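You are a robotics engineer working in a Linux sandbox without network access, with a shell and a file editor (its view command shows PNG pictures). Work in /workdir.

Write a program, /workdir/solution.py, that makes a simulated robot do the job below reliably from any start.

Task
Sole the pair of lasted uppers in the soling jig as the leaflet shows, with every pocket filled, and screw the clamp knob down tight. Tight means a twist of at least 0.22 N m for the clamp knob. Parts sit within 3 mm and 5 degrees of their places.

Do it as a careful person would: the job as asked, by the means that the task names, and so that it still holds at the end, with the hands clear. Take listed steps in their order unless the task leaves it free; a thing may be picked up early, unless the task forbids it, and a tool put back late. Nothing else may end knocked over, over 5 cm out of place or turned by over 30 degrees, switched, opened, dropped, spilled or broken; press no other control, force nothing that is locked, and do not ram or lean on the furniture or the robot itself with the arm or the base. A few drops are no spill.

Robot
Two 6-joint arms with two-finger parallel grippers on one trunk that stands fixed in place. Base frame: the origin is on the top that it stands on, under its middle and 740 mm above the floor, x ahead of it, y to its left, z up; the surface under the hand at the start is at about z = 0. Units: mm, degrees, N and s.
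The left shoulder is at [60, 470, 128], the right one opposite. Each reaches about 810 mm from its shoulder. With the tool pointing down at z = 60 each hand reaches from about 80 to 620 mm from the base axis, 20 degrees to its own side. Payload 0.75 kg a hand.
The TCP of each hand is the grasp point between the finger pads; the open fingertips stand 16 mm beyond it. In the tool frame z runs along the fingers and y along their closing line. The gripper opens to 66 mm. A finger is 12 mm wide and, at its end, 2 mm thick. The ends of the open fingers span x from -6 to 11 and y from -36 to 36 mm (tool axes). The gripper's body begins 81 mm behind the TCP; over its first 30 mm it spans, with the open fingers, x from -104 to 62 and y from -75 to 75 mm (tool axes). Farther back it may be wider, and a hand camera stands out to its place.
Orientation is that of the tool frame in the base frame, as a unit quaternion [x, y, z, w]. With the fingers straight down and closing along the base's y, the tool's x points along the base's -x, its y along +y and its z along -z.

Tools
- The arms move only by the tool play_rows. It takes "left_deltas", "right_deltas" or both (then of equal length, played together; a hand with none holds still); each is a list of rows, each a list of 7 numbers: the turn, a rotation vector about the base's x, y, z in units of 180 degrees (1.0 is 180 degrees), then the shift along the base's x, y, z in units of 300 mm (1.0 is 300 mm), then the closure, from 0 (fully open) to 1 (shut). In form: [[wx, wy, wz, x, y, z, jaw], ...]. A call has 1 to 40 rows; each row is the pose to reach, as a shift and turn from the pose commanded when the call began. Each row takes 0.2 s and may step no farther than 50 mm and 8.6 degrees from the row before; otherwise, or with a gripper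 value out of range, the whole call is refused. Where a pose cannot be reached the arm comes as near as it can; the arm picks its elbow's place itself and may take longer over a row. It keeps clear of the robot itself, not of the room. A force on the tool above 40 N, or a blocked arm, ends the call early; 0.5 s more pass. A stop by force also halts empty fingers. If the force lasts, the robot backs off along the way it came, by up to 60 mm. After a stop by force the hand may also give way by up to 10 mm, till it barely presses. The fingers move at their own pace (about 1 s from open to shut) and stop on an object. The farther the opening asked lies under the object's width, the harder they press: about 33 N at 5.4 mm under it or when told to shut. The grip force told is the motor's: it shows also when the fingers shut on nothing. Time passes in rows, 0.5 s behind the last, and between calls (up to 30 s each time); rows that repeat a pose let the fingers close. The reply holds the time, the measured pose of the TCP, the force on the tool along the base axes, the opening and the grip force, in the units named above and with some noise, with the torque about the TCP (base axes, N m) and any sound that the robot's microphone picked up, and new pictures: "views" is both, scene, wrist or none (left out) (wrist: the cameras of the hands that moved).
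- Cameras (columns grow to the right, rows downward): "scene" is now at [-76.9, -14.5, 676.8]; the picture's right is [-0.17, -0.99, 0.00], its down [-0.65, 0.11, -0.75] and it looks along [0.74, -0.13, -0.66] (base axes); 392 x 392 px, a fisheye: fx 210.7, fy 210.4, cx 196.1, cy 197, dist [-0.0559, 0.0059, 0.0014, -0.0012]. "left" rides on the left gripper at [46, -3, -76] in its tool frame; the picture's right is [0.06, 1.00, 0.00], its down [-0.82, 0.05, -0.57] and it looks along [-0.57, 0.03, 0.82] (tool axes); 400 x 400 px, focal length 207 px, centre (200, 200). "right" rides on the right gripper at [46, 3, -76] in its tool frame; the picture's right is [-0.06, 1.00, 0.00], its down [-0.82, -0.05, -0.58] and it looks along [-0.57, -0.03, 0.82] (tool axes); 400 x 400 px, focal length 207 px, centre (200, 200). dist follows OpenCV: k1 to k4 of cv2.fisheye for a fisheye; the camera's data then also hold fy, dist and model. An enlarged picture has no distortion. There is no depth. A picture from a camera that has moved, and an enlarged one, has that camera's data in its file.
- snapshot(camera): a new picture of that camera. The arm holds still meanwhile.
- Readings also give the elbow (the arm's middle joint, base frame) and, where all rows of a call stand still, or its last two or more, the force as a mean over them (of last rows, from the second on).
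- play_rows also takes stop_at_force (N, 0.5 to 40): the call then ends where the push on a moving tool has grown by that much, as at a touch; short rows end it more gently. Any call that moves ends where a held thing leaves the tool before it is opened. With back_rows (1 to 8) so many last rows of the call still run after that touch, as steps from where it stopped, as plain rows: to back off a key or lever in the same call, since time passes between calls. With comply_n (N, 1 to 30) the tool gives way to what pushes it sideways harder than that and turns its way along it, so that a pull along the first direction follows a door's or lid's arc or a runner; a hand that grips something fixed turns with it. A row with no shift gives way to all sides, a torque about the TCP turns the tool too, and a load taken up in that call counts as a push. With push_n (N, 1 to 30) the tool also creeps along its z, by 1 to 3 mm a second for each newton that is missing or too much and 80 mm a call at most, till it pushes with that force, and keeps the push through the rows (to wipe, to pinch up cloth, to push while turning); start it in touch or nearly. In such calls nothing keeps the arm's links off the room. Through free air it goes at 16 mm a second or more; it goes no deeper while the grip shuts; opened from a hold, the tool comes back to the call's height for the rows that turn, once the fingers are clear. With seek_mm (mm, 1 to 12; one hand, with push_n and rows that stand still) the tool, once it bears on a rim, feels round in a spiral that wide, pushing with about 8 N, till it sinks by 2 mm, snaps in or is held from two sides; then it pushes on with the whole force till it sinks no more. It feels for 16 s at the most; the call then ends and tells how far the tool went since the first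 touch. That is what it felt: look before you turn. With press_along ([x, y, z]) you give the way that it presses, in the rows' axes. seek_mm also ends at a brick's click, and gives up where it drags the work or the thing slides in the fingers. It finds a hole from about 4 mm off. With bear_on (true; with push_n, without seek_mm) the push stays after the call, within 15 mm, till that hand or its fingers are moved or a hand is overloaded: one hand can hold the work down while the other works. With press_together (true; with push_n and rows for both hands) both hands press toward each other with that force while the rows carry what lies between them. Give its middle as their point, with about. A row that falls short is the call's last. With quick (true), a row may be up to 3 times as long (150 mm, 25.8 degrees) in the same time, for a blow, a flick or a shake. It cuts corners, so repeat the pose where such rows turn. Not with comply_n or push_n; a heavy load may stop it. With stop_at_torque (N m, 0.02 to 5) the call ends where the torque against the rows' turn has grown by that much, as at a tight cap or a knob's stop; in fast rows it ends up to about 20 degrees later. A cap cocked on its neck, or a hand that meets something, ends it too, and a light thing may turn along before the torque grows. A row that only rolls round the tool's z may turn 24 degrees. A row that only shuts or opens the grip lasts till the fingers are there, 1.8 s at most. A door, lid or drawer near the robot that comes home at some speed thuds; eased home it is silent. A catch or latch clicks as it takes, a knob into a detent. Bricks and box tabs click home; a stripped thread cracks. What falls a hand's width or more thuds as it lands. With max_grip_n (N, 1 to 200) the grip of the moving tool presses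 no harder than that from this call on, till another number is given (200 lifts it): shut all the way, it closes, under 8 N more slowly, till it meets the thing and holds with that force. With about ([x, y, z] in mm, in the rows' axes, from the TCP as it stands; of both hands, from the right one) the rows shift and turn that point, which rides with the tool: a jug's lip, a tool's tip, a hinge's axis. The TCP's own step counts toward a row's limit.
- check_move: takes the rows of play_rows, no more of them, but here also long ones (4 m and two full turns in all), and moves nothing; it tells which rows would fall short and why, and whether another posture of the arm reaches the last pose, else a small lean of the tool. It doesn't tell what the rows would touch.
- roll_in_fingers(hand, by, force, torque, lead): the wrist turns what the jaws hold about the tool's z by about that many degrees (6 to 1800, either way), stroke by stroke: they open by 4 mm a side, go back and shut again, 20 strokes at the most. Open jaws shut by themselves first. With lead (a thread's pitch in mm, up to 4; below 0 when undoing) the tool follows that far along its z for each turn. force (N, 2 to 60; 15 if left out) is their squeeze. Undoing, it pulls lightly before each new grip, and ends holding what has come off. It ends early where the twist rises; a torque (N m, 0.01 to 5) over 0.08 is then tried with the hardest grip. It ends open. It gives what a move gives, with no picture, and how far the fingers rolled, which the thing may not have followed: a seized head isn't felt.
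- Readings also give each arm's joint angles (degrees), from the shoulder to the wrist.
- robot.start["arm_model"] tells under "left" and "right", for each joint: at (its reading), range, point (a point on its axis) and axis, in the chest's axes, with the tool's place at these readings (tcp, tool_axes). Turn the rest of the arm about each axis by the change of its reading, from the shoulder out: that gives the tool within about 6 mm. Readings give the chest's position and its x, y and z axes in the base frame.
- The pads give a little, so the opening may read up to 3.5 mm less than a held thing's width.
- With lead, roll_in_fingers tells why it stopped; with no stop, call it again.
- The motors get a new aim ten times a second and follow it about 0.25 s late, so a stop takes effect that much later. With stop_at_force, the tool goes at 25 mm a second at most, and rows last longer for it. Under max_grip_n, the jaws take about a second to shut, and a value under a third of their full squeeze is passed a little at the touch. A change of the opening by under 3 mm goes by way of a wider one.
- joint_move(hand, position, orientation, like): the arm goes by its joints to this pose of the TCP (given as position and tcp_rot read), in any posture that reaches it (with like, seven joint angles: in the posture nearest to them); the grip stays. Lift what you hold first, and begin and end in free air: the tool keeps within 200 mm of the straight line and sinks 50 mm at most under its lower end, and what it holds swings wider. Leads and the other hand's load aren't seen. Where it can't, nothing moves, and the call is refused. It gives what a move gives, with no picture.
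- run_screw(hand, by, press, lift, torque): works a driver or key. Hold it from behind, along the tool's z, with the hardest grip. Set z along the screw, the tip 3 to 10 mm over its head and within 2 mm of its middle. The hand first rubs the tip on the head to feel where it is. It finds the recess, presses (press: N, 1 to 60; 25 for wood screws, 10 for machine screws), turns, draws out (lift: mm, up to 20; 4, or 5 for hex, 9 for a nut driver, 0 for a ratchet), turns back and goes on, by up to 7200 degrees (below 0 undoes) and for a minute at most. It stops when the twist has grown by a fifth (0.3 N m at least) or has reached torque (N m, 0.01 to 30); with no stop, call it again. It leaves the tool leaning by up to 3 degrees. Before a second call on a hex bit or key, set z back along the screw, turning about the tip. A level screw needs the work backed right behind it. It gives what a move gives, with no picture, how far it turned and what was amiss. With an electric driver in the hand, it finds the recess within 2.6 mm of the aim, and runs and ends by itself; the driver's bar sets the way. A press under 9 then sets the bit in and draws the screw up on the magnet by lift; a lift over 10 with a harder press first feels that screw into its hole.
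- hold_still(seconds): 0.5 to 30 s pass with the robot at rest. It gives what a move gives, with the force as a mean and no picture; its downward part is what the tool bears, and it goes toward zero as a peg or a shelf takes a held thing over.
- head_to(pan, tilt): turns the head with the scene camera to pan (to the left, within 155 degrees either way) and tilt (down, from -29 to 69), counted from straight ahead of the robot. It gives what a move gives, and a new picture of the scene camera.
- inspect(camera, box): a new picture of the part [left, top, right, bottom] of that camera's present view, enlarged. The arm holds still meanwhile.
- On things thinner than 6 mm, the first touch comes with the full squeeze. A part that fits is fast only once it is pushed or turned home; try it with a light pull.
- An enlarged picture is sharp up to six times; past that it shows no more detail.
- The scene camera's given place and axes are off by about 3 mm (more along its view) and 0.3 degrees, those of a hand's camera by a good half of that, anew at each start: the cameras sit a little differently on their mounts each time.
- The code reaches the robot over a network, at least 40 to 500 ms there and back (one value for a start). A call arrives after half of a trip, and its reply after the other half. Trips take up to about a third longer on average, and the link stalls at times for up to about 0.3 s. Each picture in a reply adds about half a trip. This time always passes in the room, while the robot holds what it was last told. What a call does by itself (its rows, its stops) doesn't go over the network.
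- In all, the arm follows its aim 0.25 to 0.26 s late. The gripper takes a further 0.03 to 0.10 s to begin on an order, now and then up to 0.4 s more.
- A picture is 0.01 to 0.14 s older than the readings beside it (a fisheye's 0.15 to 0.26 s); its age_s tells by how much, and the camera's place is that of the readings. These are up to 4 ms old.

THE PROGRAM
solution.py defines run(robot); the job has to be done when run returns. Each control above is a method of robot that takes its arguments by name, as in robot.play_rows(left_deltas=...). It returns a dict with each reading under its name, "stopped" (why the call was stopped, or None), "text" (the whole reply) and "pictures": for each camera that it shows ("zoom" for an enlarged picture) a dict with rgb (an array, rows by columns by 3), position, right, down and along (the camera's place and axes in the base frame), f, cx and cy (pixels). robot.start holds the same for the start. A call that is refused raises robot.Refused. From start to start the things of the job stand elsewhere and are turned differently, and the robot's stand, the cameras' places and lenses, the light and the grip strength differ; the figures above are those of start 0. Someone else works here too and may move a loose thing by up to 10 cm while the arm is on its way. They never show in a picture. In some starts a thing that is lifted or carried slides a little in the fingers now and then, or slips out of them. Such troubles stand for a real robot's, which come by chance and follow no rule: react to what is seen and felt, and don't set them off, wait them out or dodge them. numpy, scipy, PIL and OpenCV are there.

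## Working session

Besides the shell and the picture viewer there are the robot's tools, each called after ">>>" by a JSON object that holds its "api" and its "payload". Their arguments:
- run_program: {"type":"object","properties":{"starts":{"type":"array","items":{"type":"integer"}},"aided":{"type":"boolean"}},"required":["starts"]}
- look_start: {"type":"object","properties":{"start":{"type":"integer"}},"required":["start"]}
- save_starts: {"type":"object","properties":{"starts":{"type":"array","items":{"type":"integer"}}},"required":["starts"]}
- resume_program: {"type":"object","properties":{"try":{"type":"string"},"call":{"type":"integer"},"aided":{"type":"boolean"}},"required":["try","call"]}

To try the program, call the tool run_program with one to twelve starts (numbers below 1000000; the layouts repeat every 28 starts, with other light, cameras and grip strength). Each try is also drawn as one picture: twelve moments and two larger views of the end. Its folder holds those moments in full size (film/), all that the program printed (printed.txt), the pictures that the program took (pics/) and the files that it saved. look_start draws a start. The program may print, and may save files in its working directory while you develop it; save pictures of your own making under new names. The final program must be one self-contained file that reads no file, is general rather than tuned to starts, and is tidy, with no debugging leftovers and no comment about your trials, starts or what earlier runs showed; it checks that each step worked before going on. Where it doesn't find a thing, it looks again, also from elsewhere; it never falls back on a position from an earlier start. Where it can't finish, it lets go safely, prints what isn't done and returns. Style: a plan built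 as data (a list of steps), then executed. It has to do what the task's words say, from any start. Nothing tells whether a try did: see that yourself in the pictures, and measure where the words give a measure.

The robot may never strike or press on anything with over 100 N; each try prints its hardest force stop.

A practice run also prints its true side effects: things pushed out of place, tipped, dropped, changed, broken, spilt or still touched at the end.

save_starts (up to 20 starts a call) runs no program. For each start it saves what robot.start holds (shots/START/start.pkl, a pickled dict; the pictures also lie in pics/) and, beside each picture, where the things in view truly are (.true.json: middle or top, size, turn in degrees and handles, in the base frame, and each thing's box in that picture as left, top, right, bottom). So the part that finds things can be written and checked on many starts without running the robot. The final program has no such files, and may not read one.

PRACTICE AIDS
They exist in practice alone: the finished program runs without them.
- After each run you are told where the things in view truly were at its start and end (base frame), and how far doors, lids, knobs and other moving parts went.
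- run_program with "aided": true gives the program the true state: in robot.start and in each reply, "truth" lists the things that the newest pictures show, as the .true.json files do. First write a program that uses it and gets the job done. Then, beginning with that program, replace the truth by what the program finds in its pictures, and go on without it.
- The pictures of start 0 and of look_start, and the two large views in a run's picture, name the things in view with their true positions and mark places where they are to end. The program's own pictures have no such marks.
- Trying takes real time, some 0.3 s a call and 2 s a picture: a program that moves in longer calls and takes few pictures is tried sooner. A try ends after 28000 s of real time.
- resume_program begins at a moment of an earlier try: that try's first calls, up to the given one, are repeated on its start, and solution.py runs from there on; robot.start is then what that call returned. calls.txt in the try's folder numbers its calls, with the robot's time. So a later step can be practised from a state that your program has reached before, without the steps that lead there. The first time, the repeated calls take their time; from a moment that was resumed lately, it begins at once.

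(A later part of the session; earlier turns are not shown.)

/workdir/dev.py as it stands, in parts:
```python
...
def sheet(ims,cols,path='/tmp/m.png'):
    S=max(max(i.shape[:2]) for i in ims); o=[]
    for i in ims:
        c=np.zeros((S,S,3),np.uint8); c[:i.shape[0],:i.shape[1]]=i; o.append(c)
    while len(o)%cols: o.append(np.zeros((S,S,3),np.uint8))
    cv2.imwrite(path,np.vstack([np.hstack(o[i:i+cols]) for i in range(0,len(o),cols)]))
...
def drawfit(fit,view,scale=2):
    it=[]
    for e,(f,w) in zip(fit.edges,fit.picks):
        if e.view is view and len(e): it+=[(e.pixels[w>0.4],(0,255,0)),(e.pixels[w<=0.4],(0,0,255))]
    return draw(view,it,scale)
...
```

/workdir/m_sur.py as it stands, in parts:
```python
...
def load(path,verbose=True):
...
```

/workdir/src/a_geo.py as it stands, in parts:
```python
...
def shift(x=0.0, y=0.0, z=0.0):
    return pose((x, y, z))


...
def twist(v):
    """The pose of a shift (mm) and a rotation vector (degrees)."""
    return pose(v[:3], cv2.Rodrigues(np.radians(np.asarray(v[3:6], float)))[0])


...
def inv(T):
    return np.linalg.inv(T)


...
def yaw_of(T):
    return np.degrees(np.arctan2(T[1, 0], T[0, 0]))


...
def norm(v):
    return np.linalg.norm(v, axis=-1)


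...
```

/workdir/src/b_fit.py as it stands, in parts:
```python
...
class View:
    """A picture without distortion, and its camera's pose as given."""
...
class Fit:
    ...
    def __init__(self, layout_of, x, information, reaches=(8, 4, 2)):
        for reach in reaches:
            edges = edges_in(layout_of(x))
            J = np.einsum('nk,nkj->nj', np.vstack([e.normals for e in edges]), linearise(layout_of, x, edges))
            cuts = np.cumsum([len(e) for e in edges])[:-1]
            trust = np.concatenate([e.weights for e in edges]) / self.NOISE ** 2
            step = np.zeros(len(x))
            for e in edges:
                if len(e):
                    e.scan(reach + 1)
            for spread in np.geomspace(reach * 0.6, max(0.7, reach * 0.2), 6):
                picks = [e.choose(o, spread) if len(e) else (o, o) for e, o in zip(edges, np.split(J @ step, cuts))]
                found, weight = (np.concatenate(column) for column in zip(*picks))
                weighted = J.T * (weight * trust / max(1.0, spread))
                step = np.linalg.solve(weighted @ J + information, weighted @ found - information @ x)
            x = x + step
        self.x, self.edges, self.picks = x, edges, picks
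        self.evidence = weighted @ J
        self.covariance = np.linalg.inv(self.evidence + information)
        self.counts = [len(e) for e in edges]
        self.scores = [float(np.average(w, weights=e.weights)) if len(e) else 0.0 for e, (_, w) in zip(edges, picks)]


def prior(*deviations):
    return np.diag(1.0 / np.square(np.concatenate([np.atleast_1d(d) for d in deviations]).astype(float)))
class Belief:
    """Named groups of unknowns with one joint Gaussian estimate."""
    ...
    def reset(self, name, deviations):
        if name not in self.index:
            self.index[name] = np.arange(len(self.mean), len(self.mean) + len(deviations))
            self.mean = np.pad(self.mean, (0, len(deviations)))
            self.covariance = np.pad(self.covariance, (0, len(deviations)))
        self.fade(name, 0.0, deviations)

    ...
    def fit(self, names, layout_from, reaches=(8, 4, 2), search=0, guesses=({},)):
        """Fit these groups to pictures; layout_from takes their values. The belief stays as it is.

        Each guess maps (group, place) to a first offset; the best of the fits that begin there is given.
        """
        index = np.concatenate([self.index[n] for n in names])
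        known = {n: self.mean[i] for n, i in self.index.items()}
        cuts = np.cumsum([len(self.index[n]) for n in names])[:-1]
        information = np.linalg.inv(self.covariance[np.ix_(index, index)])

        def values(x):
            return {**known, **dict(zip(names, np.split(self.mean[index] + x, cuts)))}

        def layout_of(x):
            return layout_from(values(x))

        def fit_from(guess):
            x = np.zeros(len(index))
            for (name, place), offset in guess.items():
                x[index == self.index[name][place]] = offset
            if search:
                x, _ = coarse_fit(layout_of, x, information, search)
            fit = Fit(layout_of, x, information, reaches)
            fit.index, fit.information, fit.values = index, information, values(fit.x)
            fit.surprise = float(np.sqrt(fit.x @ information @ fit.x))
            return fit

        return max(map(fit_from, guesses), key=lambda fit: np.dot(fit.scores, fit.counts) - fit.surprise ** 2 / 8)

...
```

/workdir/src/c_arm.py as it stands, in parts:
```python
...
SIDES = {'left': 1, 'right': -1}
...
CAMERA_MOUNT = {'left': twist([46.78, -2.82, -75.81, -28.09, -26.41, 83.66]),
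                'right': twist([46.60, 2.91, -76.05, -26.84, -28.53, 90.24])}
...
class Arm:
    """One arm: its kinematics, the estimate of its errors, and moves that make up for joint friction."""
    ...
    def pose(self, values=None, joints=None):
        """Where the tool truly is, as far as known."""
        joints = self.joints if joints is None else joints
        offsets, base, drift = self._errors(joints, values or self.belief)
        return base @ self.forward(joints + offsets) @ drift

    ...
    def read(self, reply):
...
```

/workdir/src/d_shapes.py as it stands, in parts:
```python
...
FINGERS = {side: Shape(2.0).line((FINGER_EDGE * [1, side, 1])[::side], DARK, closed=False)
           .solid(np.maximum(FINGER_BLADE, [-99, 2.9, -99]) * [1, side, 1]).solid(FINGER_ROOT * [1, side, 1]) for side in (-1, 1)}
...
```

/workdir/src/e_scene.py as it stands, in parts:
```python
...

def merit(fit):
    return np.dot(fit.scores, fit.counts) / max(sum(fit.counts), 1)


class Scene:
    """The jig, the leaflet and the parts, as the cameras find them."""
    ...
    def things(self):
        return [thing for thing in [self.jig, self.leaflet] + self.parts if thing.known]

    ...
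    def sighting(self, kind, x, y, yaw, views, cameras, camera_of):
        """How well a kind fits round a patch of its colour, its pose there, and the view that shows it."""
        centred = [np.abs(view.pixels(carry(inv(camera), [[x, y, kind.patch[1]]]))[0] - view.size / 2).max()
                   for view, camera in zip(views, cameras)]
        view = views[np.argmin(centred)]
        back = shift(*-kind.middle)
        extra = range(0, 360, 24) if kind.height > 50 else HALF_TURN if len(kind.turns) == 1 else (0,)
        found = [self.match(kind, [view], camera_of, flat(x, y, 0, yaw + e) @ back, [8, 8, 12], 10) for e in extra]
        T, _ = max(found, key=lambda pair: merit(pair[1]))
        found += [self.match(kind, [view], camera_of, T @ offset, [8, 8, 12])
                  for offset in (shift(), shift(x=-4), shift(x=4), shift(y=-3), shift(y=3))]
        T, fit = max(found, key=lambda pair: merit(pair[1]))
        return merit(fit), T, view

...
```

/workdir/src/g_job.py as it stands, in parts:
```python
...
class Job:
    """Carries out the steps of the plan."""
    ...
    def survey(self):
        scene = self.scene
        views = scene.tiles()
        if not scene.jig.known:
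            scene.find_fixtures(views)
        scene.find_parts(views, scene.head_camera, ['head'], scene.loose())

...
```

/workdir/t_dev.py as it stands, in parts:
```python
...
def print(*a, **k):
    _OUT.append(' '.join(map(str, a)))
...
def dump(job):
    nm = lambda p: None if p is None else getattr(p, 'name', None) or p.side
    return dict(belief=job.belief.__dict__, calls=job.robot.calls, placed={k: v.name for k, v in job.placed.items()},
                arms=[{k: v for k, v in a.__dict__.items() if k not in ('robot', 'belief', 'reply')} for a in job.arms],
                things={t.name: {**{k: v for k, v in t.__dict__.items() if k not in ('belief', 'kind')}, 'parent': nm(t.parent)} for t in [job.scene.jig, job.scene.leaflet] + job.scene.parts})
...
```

```bash
cd /workdir && cat > m_mount.py <<'E'
from dev import *
def mkview(d):
    v=View.__new__(View); v.__dict__.update(d); v.rgb=v.rgb.astype(np.float32); return v
if __name__=='__main__':
  ims=[]
  for d in sorted(glob.glob('runs/021_start*')):
    LOG=[l for l in pickle.load(open(d+'/log.pkl','rb')) if l['n']>0]
    for side in SIDES:
        ls=[l for l in LOG if l['side']==side and l['step']=='prep']
        out=[]
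        for l in ls:
            b=Belief(); b.reset('m',Arm.MOUNT_SPREAD); view=mkview(l['view'])
            lay=lambda values:[(view,FINGERS[s],inv(CAMERA_MOUNT[side]@twist(values['m']))@shift(y=s*l['gap']/2),True) for s in (-1,1)]
            fit=b.fit(['m'],lay,guesses=[{('m',2):z} for z in (-6,-3,0,3,6)])
            out.append(f"{fit.x[:3].round(1)} {np.mean(fit.scores):.2f}")
            if 'start10' in d and side=='right': ims.append(drawfit(fit,view))
        print(d[5:],side[0],l['gap'],' '.join(out))
  sheet(ims[:4],2)
E
python m_mount.py
```

```text
021_start1 l 65.9 [-1.   1.5 -1.6] 0.97 [ 2.6 -1.5  8.6] 0.87 [ 2.6 -1.4  8.7] 0.89 [-1.   1.5 -1.6] 0.98 [ 2.6 -1.5  8.7] 0.90
021_start1 r 65.9 [ 0.1 -0.3 -0.5] 0.98 [ 0.1 -0.3 -0.4] 0.98 [ 0.2 -0.3 -0.5] 0.90 [ 0.  -0.3 -0.5] 0.95 [ 0.1 -0.3 -0.5] 0.99
021_start10 l 66.1 [-0.1 -0.5  0.6] 0.98 [-0.1 -0.6  0.6] 0.91 [-0.1 -0.6  0.7] 0.97 [-0.1 -0.6  0.8] 0.89 [-0.  -0.6  0.7] 0.99
021_start10 r 66.3 [-0.2 -6.6 17.5] 0.85 [-0.5 -0.7 -2.1] 0.98 [-0.3 -0.7 -2.1] 0.91 [-0.4 -0.7 -2.1] 0.95 [-0.2 -6.6 17.5] 0.85
021_start12 l 65.8 [-0.2 -0.6  1.5] 0.96 [-0.3 -0.5  1.5] 0.98 [-0.2 -0.5  1.5] 0.98 [-0.2 -0.6  1.6] 0.89 [-0.2 -0.6  1.5] 0.99
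021_start12 r 66.0 [-1.2  0.8 -1.7] 1.00 [-1.3  0.8 -1.7] 1.00 [-1.2  0.8 -1.8] 0.90 [-1.3  0.8 -1.7] 0.94 [-1.3  0.8 -1.7] 0.99
021_start2 l 66.1 [-1.3 -0.3  2.8] 0.98 [-1.3 -0.3  2.8] 0.98 [-1.4 -0.3  2.9] 0.92 [-1.3 -0.3  2.9] 0.97 [-1.3 -0.3  2.9] 0.89
021_start2 r 66.2 [ 0.3  2.1 -0.7] 0.98 [ 0.4  2.1 -0.8] 0.99 [ 0.3  2.1 -0.7] 0.92 [ 0.3  2.1 -0.8] 1.00 [ 0.3  2.1 -0.7] 0.96
021_start3 l 66.0 [-1.4  0.4 -1.1] 0.96 [ 2.2 -2.5  9. ] 0.88 [ 2.2 -2.5  8.9] 0.89 [-1.5  0.3 -1. ] 0.97 [ 2.2 -2.5  9. ] 0.87
021_start3 r 66.0 [ 0.3 -1.4  0.1] 1.00 [ 0.3 -1.4  0.1] 0.99 [ 0.3 -1.3 -0. ] 0.95 [ 0.3 -1.4  0. ] 0.98 [ 0.2 -1.4  0.1] 0.98
021_start4 l 66.0 [-1.   0.8  1.9] 0.99 [-1.1  0.9  1.9] 0.96 [-1.1  0.8  1.9] 0.98 [-1.1  0.8  2. ] 0.95 [-1.   0.9  1.9] 0.97
021_start4 r 66.0 [-1.   0.8 -3.3] 1.00 [-1.   0.7 -3.3] 0.98 [-0.9  0.7 -3.4] 0.89 [-1.   0.8 -3.4] 0.96 [-1.1  0.7 -3.3] 0.98
021_start6 l 66.0 [-1.3  0.5 -2.5] 0.98 [ 2.3 -2.3  7.5] 0.88 [ 2.2 -2.3  7.6] 0.88 [-1.2  0.5 -2.5] 1.00 [ 2.3 -2.3  7.5] 0.87
021_start6 r 66.0 [ 0.4 -1.2 -0.1] 0.99 [ 0.4 -1.2 -0.1] 0.99 [ 0.5 -1.2 -0.2] 0.88 [ 0.4 -1.2 -0.2] 0.96 [ 0.3 -1.2 -0.1] 0.98
021_start7 l 66.1 [-2.2 -0.3  1.8] 1.00 [-2.1 -0.3  1.8] 0.99 [-2.1 -0.3  1.8] 0.97 [ 1.6 -3.2 11.7] 0.87 [-2.1 -0.3  1.9] 0.97
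021_start7 r 65.8 [-1.3 -1.1 -0.2] 0.98 [-1.3 -1.1 -0.2] 0.97 [-1.2 -1.1 -0.1] 0.95 [-1.3 -1.1 -0.3] 0.95 [-1.3 -1.1 -0.1] 0.98
021_start8 l 66.0 [ 0.6 -0.6  1.9] 0.98 [ 0.6 -0.5  1.8] 0.98 [ 0.5 -0.6  1.8] 0.98 [ 0.7 -0.5  1.7] 0.98 [ 0.6 -0.6  1.9] 0.88
021_start8 r 66.2 [0.3 0.7 0.4] 1.00 [0.2 0.8 0.3] 0.99 [0.3 0.8 0.3] 0.93 [0.2 0.7 0.3] 0.95 [0.2 0.7 0.4] 0.96
021_start9 l 65.9 [-0.7 -1.2  5.2] 0.99 [-0.8 -1.3  5.2] 0.97 [-0.9 -1.3  5.2] 0.94 [-0.7 -1.2  5.2] 0.99 [-0.8 -1.3  5.3] 0.86
021_start9 r 65.9 [ 1.  -1.8  1.8] 1.00 [ 1.  -1.8  1.9] 0.98 [-2.9 -4.5 11.7] 0.87 [ 1.  -1.8  1.8] 0.97 [ 1.  -1.8  1.8] 0.98
```

View /tmp/m.png

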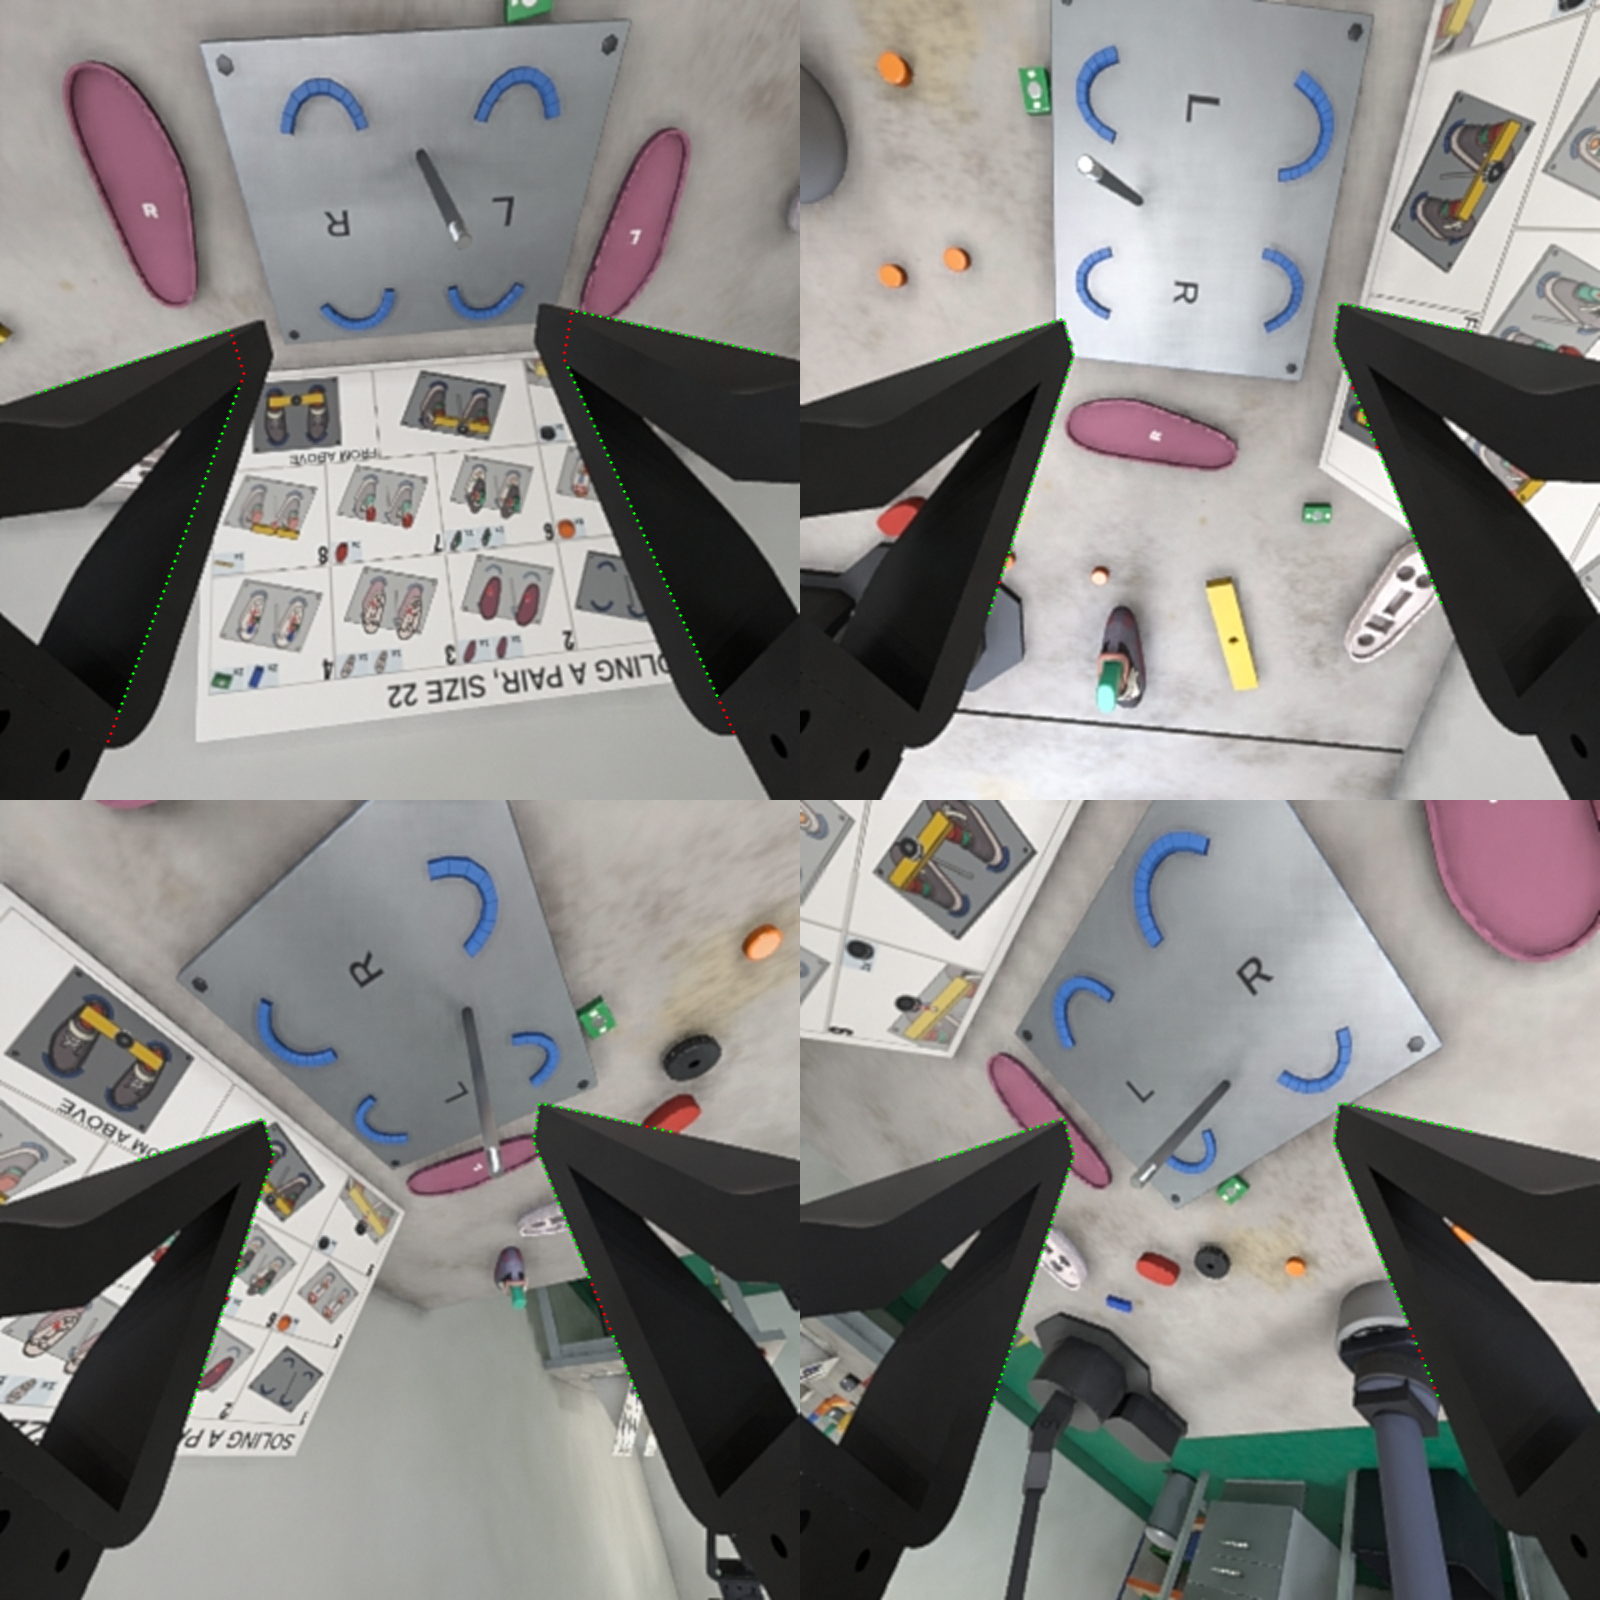

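```bash
cd /workdir && cat m_plan.py; cat m_sur.py | head -60; ls shots shots/3 shots/3/pics; python - <<'E'
import json,glob
for s in range(20):
    T={}
    for f in glob.glob(f'/workdir/shots/{s}/pics/*.true.json'):
        d=json.load(open(f))
        if s==0 and not T: print(str(d)[:600])
        for t in (d if isinstance(d,list) else d['things']):
            T[t['name']+str(t.get('middle',t.get('top')))]=t
    print(s,len(T),[(t['name'],t.get('middle')) for t in T.values() if t.get('middle',[0])[0]>560])
E
```

```text
exec(open('m_sur.py').read().split("if __name__")[0])
import os
for s in map(int,sys.argv[1:]):
    class R: start=pickle.load(open(f'shots/{s}/start.pkl','rb'))
    job=Job(R); V=[View(p) for p in pickle.load(open(f'runs/012_start{s}/log.pkl','rb'))['pics']]
    job.scene.tiles=lambda:V; job.survey(); print('start',s,[p.name for p in job.scene.parts if not p.known])
    for step in PLAN:
        t0=time.time()
        try:
          while 1:
            part,c,spot=job.choose(step); T=part.pose()@turn('z',c.pick_turn)@c.grasp.tool; g=job.scene.ground(part); P=hand_points(c.grasp.width+5)
            W=(spot if spot is not None else shift(z=job.standoff(step))@job.placed[step.base].pose()@step.seat)@turn('z',c.place_turn)@c.grasp.tool
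            print(f'  {step.name:17s} {c.arm.side:5s} cost {c.cost:4.1f} lean {np.degrees(np.arccos(-T[2,2])):2.0f} w {c.grasp.width:.0f} room {g.room(carry(T,P))},{g.room(carry(W,P))} slack {c.arm.slack(c.arm.solve(T)):.0f},{c.arm.slack(c.arm.solve(W)):.0f}',T[:2,3].round(),'' if spot is None else f'RELAY {spot[:2,3]}',f'{time.time()-t0:.1f}s')
            if spot is None: break
            part.put(spot,lying(1,1))
        except Trouble as e: print('  ',step.name,'TROUBLE',e); part=[p for p in job.scene.loose(step.kind)][0]
        part.put(step.seat,lying(1,1),job.placed[step.base]); part.done=True; job.placed[step.name]=part
exec(open('dev.py').read())
KINDS=[s.kind for s in PLAN if s.kind]
def tiles(path,k=0):
    d=pickle.load(open(path,'rb'))
    if isinstance(d,dict): return [View(p) for p in d['pics']]
    return [mkview(t) for t in [l for l in d if l['n']==-1][k]['tiles']]
def load(path,verbose=True):
    V=tiles(path)
    sc=Scene(None,Belief(),KINDS); t0=time.time(); sc.find_fixtures(V); t1=time.time()
    log=[]; old=sc.sighting
    def sight(kind,*a):
        r=old(kind,*a); log.append((kind.name,r[0],r[1])); return r
    sc.sighting=sight
    sc.find_parts(V,sc.head_camera,['head'],sc.parts); t2=time.time()
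    if verbose:
        out=[]
        for p in sc.parts:
            if not p.known: continue
            T=p.pose(); s=max(l[1] for l in log if l[0]==p.kind.name and norm(l[2][:2,3]-T[:2,3])<14); out.append(s)
        rej=[(n[-13:],round(float(s),2),*T[:2,3].astype(int).tolist()) for n,s,T in log if s>0.6 and not any(p.known and p.kind.name==n and norm(p.pose()[:2,3]-T[:2,3])<10 for p in sc.parts)]
        print(path[5:-8],'t',round(t2-t0),'missing',[p.name for p in sc.parts if not p.known],np.array(out[:4]+out[14:16]),round(min(out),2),'rej',rej)
    return sc
if __name__=='__main__':
    for f in sys.argv[1:]: load(f)
shots:
0
1
10
11
12
13
14
15
16
17
18
19
2
3
4
5
6
7
8
9

shots/3:
pics
start.pkl

shots/3/pics:
000_left.json
000_left.png
000_left.true.json
000_right.json
000_right.png
000_right.true.json
000_scene.json
000_scene.png
000_scene.true.json
{'time_s': 0.0, 'things': [{'name': 'left outsole', 'centre': [169.0, 303.0, 5.0], 'size': [159.0, 61.0, 9.0], 'yaw': -84.0, 'tilt': 0, 'foot_top_z': [0.0, 9.0], 'box': [70, 293, 116, 321]}, {'name': 'left midsole', 'centre': [506.0, 463.0, 11.0], 'size': [159.0, 60.0, 23.0], 'yaw': 36.0, 'tilt': 0, 'foot_top_z': [0.0, 23.0], 'box': [61, 225, 78, 250]}, {'name': 'lasted left upper', 'centre': [311.0, 294.0, 41.0], 'size': [151.0, 51.0, 82.0], 'yaw': 77.0, 'tilt': 0, 'foot_top_z': [0.0, 82.0], 'box': [80, 261, 115, 283]}, {'name': 'cushion pad', 'centre': [191.0, -60.0, 5.0], 'size': [18.0, 18.
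0 10 []
1 11 []
2 11 []
3 11 []
4 12 []
5 10 []
6 10 []
7 10 []
8 10 []
9 10 []
10 13 []
11 11 []
12 10 []
13 10 []
14 10 []
15 10 []
16 13 []
17 11 []
18 10 []
19 12 []
```

```bash
cd /workdir && ls runs | tr '\n' ' '; python - <<'E'
import re
s=open('src/b_fit.py').read()
s=s.replace("return max(map(fit_from, guesses), key=lambda fit: np.dot(fit.scores, fit.counts) - fit.surprise ** 2 / 8)","return max(map(fit_from, guesses), key=lambda fit: fit.merit - fit.surprise / 100)")
s=s.replace("""for e, (_, w) in zip(edges, picks)]

""","""for e, (_, w) in zip(edges, picks)]
        self.merit = np.dot(self.scores, self.counts) / max(sum(self.counts), 1)

""",1)
open('src/b_fit.py','w').write(s)
s=open('src/e_scene.py').read()
s=s.replace("""def merit(fit):
    return np.dot(fit.scores, fit.counts) / max(sum(fit.counts), 1)


""","")
s=s.replace("merit(fit)","fit.merit").replace("merit(pair[1])","pair[1].merit")
open('src/e_scene.py','w').write(s)
E
grep -n merit src/*.py; python m_mount.py | cut -c1-170
```

```text
002_start1 003_start0 004_start0 005_start0 006_start0 007_start0 007_start12 007_start5 008_start0 008_start5 009_start0 009_start5 010_start12 010_start5 011_start0 011_start5 012_start0 012_start10 012_start11 012_start13 012_start14 012_start17 012_start3 012_start5 013_start0 014_start0 014_start17 014_start5 015_start0 016_start0 016_start17 016_start5 017_start0 017_start11 017_start17 017_start5 018_start0 018_start11 018_start17 018_start5 019_start0 020_start0 020_start5 021_start1 021_start10 021_start12 021_start2 021_start3 021_start4 021_start6 021_start7 021_start8 021_start9 022_start2 src/b_fit.py:238:        self.merit = np.dot(self.scores, self.counts) / max(sum(self.counts), 1)
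src/b_fit.py:303:        return max(map(fit_from, guesses), key=lambda fit: fit.merit - fit.surprise / 100)
src/e_scene.py:207:            if fit.merit < 0.45:
src/e_scene.py:241:        T, _ = max(found, key=lambda pair: pair[1].merit)
src/e_scene.py:244:        T, fit = max(found, key=lambda pair: pair[1].merit)
src/e_scene.py:245:        return fit.merit, T, view
021_start1 l 65.9 [-1.   1.5 -1.6] 0.97 [-1.1  1.4 -1.5] 0.97 [-1.1  1.4 -1.5] 0.98 [-1.   1.5 -1.6] 0.98 [-1.1  1.4 -1.4] 0.92
021_start1 r 65.9 [ 0.1 -0.3 -0.5] 0.98 [ 0.1 -0.3 -0.4] 0.98 [ 0.2 -0.3 -0.5] 0.90 [ 0.  -0.3 -0.5] 0.95 [ 0.1 -0.3 -0.5] 0.99
021_start10 l 66.1 [-0.1 -0.5  0.6] 0.98 [-0.1 -0.6  0.6] 0.91 [-0.1 -0.6  0.7] 0.97 [-0.1 -0.6  0.8] 0.89 [-0.  -0.6  0.7] 0.99
021_start10 r 66.3 [-0.4 -0.8 -2. ] 1.00 [-0.5 -0.7 -2.1] 0.98 [-0.3 -0.7 -2.1] 0.91 [-0.4 -0.7 -2.1] 0.95 [-0.5 -0.7 -2.1] 0.97
021_start12 l 65.8 [-0.2 -0.6  1.5] 0.96 [-0.3 -0.5  1.5] 0.98 [-0.2 -0.5  1.5] 0.98 [-0.2 -0.6  1.6] 0.89 [-0.2 -0.6  1.5] 0.99
021_start12 r 66.0 [-1.2  0.8 -1.7] 1.00 [-1.3  0.8 -1.7] 1.00 [-1.2  0.8 -1.8] 0.90 [-1.3  0.8 -1.7] 0.94 [-1.3  0.8 -1.7] 0.99
021_start2 l 66.1 [-1.3 -0.3  2.8] 0.98 [-1.3 -0.3  2.8] 0.98 [-1.4 -0.3  2.9] 0.92 [-1.3 -0.3  2.9] 0.97 [-1.3 -0.3  2.9] 0.89
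021_start2 r 66.2 [ 0.3  2.1 -0.7] 0.98 [ 0.4  2.1 -0.8] 0.99 [ 0.3  2.1 -0.7] 0.92 [ 0.3  2.1 -0.8] 1.00 [ 0.3  2.1 -0.7] 0.96
021_start3 l 66.0 [-1.4  0.4 -1.1] 0.96 [-1.5  0.3 -1. ] 0.98 [-1.5  0.3 -1. ] 0.98 [-1.5  0.3 -1. ] 0.97 [-1.5  0.3 -0.9] 0.91
021_start3 r 66.0 [ 0.3 -1.4  0.1] 1.00 [ 0.3 -1.4  0.1] 0.99 [ 0.3 -1.3 -0. ] 0.95 [ 0.3 -1.4  0. ] 0.98 [ 0.2 -1.4  0.1] 0.98
021_start4 l 66.0 [-1.   0.8  1.9] 0.99 [-1.1  0.9  1.9] 0.96 [-1.1  0.8  1.9] 0.98 [-1.1  0.8  2. ] 0.95 [-1.   0.9  1.9] 0.97
021_start4 r 66.0 [-1.   0.8 -3.3] 1.00 [-1.   0.7 -3.3] 0.98 [-0.9  0.7 -3.4] 0.89 [-1.   0.8 -3.4] 0.96 [-1.1  0.7 -3.3] 0.98
021_start6 l 66.0 [-1.3  0.5 -2.5] 0.98 [-1.3  0.5 -2.5] 0.98 [-1.4  0.5 -2.4] 0.98 [-1.2  0.5 -2.5] 1.00 [-1.3  0.5 -2.4] 0.91
021_start6 r 66.0 [ 0.4 -1.2 -0.1] 0.99 [ 0.4 -1.2 -0.1] 0.99 [ 0.5 -1.2 -0.2] 0.88 [ 0.4 -1.2 -0.2] 0.96 [ 0.3 -1.2 -0.1] 0.98
021_start7 l 66.1 [-2.2 -0.3  1.8] 1.00 [-2.1 -0.3  1.8] 0.99 [-2.1 -0.3  1.8] 0.97 [-2.2 -0.3  1.9] 0.91 [-2.1 -0.3  1.9] 0.97
021_start7 r 65.8 [-1.3 -1.1 -0.2] 0.98 [-1.3 -1.1 -0.2] 0.98 [-1.2 -1.1 -0.1] 0.95 [-1.3 -1.1 -0.3] 0.95 [-1.3 -1.1 -0.1] 0.98
021_start8 l 66.0 [ 0.6 -0.6  1.9] 0.98 [ 0.6 -0.5  1.8] 0.98 [ 0.5 -0.6  1.8] 0.98 [ 0.7 -0.5  1.7] 0.98 [ 0.6 -0.6  1.9] 0.88
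021_start8 r 66.2 [0.3 0.7 0.4] 1.00 [0.2 0.8 0.3] 0.99 [0.3 0.8 0.3] 0.93 [0.2 0.8 0.3] 0.98 [0.2 0.7 0.4] 0.96
021_start9 l 65.9 [-0.7 -1.2  5.2] 0.99 [-0.8 -1.3  5.2] 0.97 [-0.9 -1.3  5.2] 0.94 [-0.7 -1.2  5.2] 0.99 [-0.8 -1.3  5.3] 0.86
021_start9 r 65.9 [ 1.  -1.8  1.8] 1.00 [ 1.  -1.8  1.9] 0.98 [ 1.  -1.8  1.8] 0.92 [ 1.  -1.8  1.8] 0.97 [ 1.  -1.8  1.8] 0.98
```

```bash
cd /workdir && cat > m_far.py <<'E'
exec(open('dev.py').read())
def mkview(d):
    v=View.__new__(View); v.__dict__.update(d); v.rgb=v.rgb.astype(np.float32); return v
def setup(s):
    class R: start=pickle.load(open(f'shots/{s}/start.pkl','rb'))
    job=Job(R); V=[View(p) for p in pickle.load(open(f'runs/012_start{s}/log.pkl','rb'))['pics']]
    job.scene.tiles=lambda:V; job.survey(); return job,V
if __name__=='__main__':
  for s in map(int,sys.argv[1:]):
    job,V=setup(s); sc=job.scene
    st={t.name:t.pose() for t in sc.things()}; pickle.dump(st,open(f'/tmp/lay{s}.pkl','wb'))
    print(s,'missing',[p.name for p in sc.parts if not p.known],'jig',sc.jig.pose()[:2,3].round(),round(yaw_of(sc.jig.pose())),'leaf',sc.leaflet.pose()[:2,3].round(),[(p.name[-12:],*p.pose()[:2,3].astype(int).tolist(),round(yaw_of(p.pose()))) for p in sc.parts if p.known and min(norm(p.pose()[:2,3]-a.shoulder[:2]) for a in job.arms)>540],flush=True)
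E
ls -d runs/012*|wc -l; (python m_far.py 0 1 2 3 4 5 6 7 8 9 > /tmp/a1.txt 2>&1 &); python m_far.py 10 11 12 13 14 15 16 17 18 19 > /tmp/a2.txt 2>&1; sleep 5; cat /tmp/a1.txt /tmp/a2.txt
```

```text
8
0 missing [] jig [357.  35.] 0 leaf [498. 105.] [('press bar 18', 570, -222, 21)]
Traceback (most recent call last):
  File "/workdir/m_far.py", line 10, in <module>
    job,V=setup(s); sc=job.scene
          ~~~~~^^^
  File "/workdir/m_far.py", line 6, in setup
    job=Job(R); V=[View(p) for p in pickle.load(open(f'runs/012_start{s}/log.pkl','rb'))['pics']]
                                                ~~~~^^^^^^^^^^^^^^^^^^^^^^^^^^^^^^^^^^^
FileNotFoundError: [Errno 2] No such file or directory: 'runs/012_start1/log.pkl'
10 missing [] jig [304. -17.] 0 leaf [447. -15.] []
11 missing [] jig [360. -68.] 0 leaf [499. -67.] []
Traceback (most recent call last):
  File "/workdir/m_far.py", line 10, in <module>
    job,V=setup(s); sc=job.scene
          ~~~~~^^^
  File "/workdir/m_far.py", line 6, in setup
    job=Job(R); V=[View(p) for p in pickle.load(open(f'runs/012_start{s}/log.pkl','rb'))['pics']]
                                                ~~~~^^^^^^^^^^^^^^^^^^^^^^^^^^^^^^^^^^^
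FileNotFoundError: [Errno 2] No such file or directory: 'runs/012_start12/log.pkl'
```

```bash
cd /workdir && cat > m_far.py <<'E'
exec(open('dev.py').read())
def mkview(d):
    v=View.__new__(View); v.__dict__.update(d); v.rgb=v.rgb.astype(np.float32); return v
def tiles_of(s):
    for f in sorted(glob.glob(f'runs/*_start{s}/log.pkl'))[::-1]:
        if int(f[5:8])<12: continue
        d=pickle.load(open(f,'rb'))
        if isinstance(d,dict):
            if f[5:8]=='012': return [View(p) for p in d['pics']]
        else:
            t=[l for l in d if l['n']==-1]
            if t: return [mkview(t) for t in t[0]['tiles']]
def setup(s):
    class R: start=pickle.load(open(f'shots/{s}/start.pkl','rb'))
    job=Job(R); V=tiles_of(s)
    if V is None: return None,None
    job.scene.tiles=lambda:V; job.survey(); return job,V
if __name__=='__main__':
  for s in map(int,sys.argv[1:]):
    job,V=setup(s)
    if not job: continue
    sc=job.scene
    st={t.name:t.pose() for t in sc.things()}; pickle.dump(st,open(f'/workdir/lay/{s}.pkl','wb'))
    print(s,'missing',[p.name for p in sc.parts if not p.known],'jig',sc.jig.pose()[:2,3].round(),round(yaw_of(sc.jig.pose())),'leaf',sc.leaflet.pose()[:2,3].round(),[(p.name[-12:],*p.pose()[:2,3].astype(int).tolist(),round(yaw_of(p.pose()))) for p in sc.parts if p.known and min(norm(p.pose()[:2,3]-a.shoulder[:2]) for a in job.arms)>540],flush=True)
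E
mkdir -p lay; (python m_far.py 0 1 2 3 4 5 6 7  > /tmp/a1.txt 2>&1 &); python m_far.py 8 9 10 11 12 13 14 15 16 17 18 19 > /tmp/a2.txt 2>&1; sleep 15; cat /tmp/a1.txt /tmp/a2.txt
```

```text
0 missing [] jig [358.  34.] 0 leaf [498. 105.] [('press bar 18', 570, -222, 21)]
1 missing ['arch shank 5'] jig [410. -20.] 0 leaf [545. -49.] [('shion pad 13', 502, 116, -1)]
2 missing [] jig [409. -17.] 0 leaf [547. -18.] [('ht midsole 3', 618, -342, -137)]
3 missing [] jig [418. -13.] 0 leaf [556. -13.] [('shion pad 10', 607, -439, 1), ('press bar 18', 665, -323, 90)]
4 missing [] jig [358.  31.] 0 leaf [497.  38.] [('press bar 18', 603, -275, 90)]
5 missing [] jig [407. -21.] 0 leaf [533. -31.] []
6 missing [] jig [408. -22.] 0 leaf [546. -24.] [('press bar 18', 623, -309, 165)]
7 missing ['heel light 7'] jig [354.  32.] 0 leaf [489.  51.] [('press bar 18', 569, -213, 9)]
8 missing [] jig [407. -18.] 0 leaf [545. -15.] [('press bar 18', 612, -329, 108)]
9 missing [] jig [407. -21.] 0 leaf [546. -20.] [('arch shank 5', 612, 300, 16), ('shion pad 12', 580, 254, -1), ('press bar 18', 607, -371, 75)]
10 missing [] jig [304. -17.] 0 leaf [447. -15.] []
11 missing [] jig [360. -68.] 0 leaf [498. -67.] []
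12 missing [] jig [416. -21.] 0 leaf [559.  -8.] []
13 missing [] jig [411. -24.] 0 leaf [546. -39.] [('ht outsole 1', 629, -357, 112), ('eft upper 14', 608, 374, 89)]
14 missing [] jig [407. -22.] 0 leaf [543. -15.] [('press bar 18', 625, -344, -5)]
17 missing [] jig [361.  33.] 0 leaf [498.  42.] [('ght upper 15', 580, -301, -17)]
```

```bash
cd /workdir && cat > /tmp/v.py <<'E'
exec(open('m_far.py').read().split("if __name__")[0])
ims=[]
for s in (1,7):
    V=tiles_of(s); ims+=[cv2.resize(np.clip(v.rgb[...,::-1],0,255).astype(np.uint8),(600,600)) for v in V[3:]]
    print(V[3].rgb.shape)
sheet(ims,3)
E
python /tmp/v.py; grep -n "heel light" runs/021_start7/out.txt | head; grep -n "arch shank" runs/021_start1/out.txt | head -20
```

```text
(392, 392, 3)
(392, 392, 3)
98:== left heel light call 152 t 297
99:  choice heel light 6 [ 360. -384.] right cost 12.4 w 26 lean 28 
123:== right heel light call 182 t 353
124:right heel light: no heel light is in sight
126:right heel light: the move was stopped: stopped in row 5 (right hand): the force on the tool passed its limit at 40 N (the readings are from after the stop); the commanded pose is now the measured one
127:== right heel light call 193 t 367
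128:  choice heel light 7 [328. 524.] left cost 14.3 w 18 lean 6 
62:== left arch shank call 107 t 215
63:  choice arch shank 4 [327. 320.] left cost 2.8 w 34 lean 0 
76:== right arch shank call 126 t 250
77:right arch shank: no arch shank is in sight
78:== right arch shank call 135 t 259
79:right arch shank: no arch shank is in sight
80:== right arch shank call 142 t 270
81:right arch shank: no arch shank is in sight
82:== right arch shank call 149 t 284
83:right arch shank: no arch shank is in sight
84:== right arch shank call 156 t 296
85:right arch shank: no arch shank is in sight
86:== right arch shank call 163 t 308
87:right arch shank: no arch shank is in sight
88:Not done: right arch shank, left heel light, right heel light, left heel pad, left outer pad, left inner pad, right heel pad, right outer pad, right inner pad, left upper, right upper, left cap, right cap, press bar, clamp knob, tightening
```

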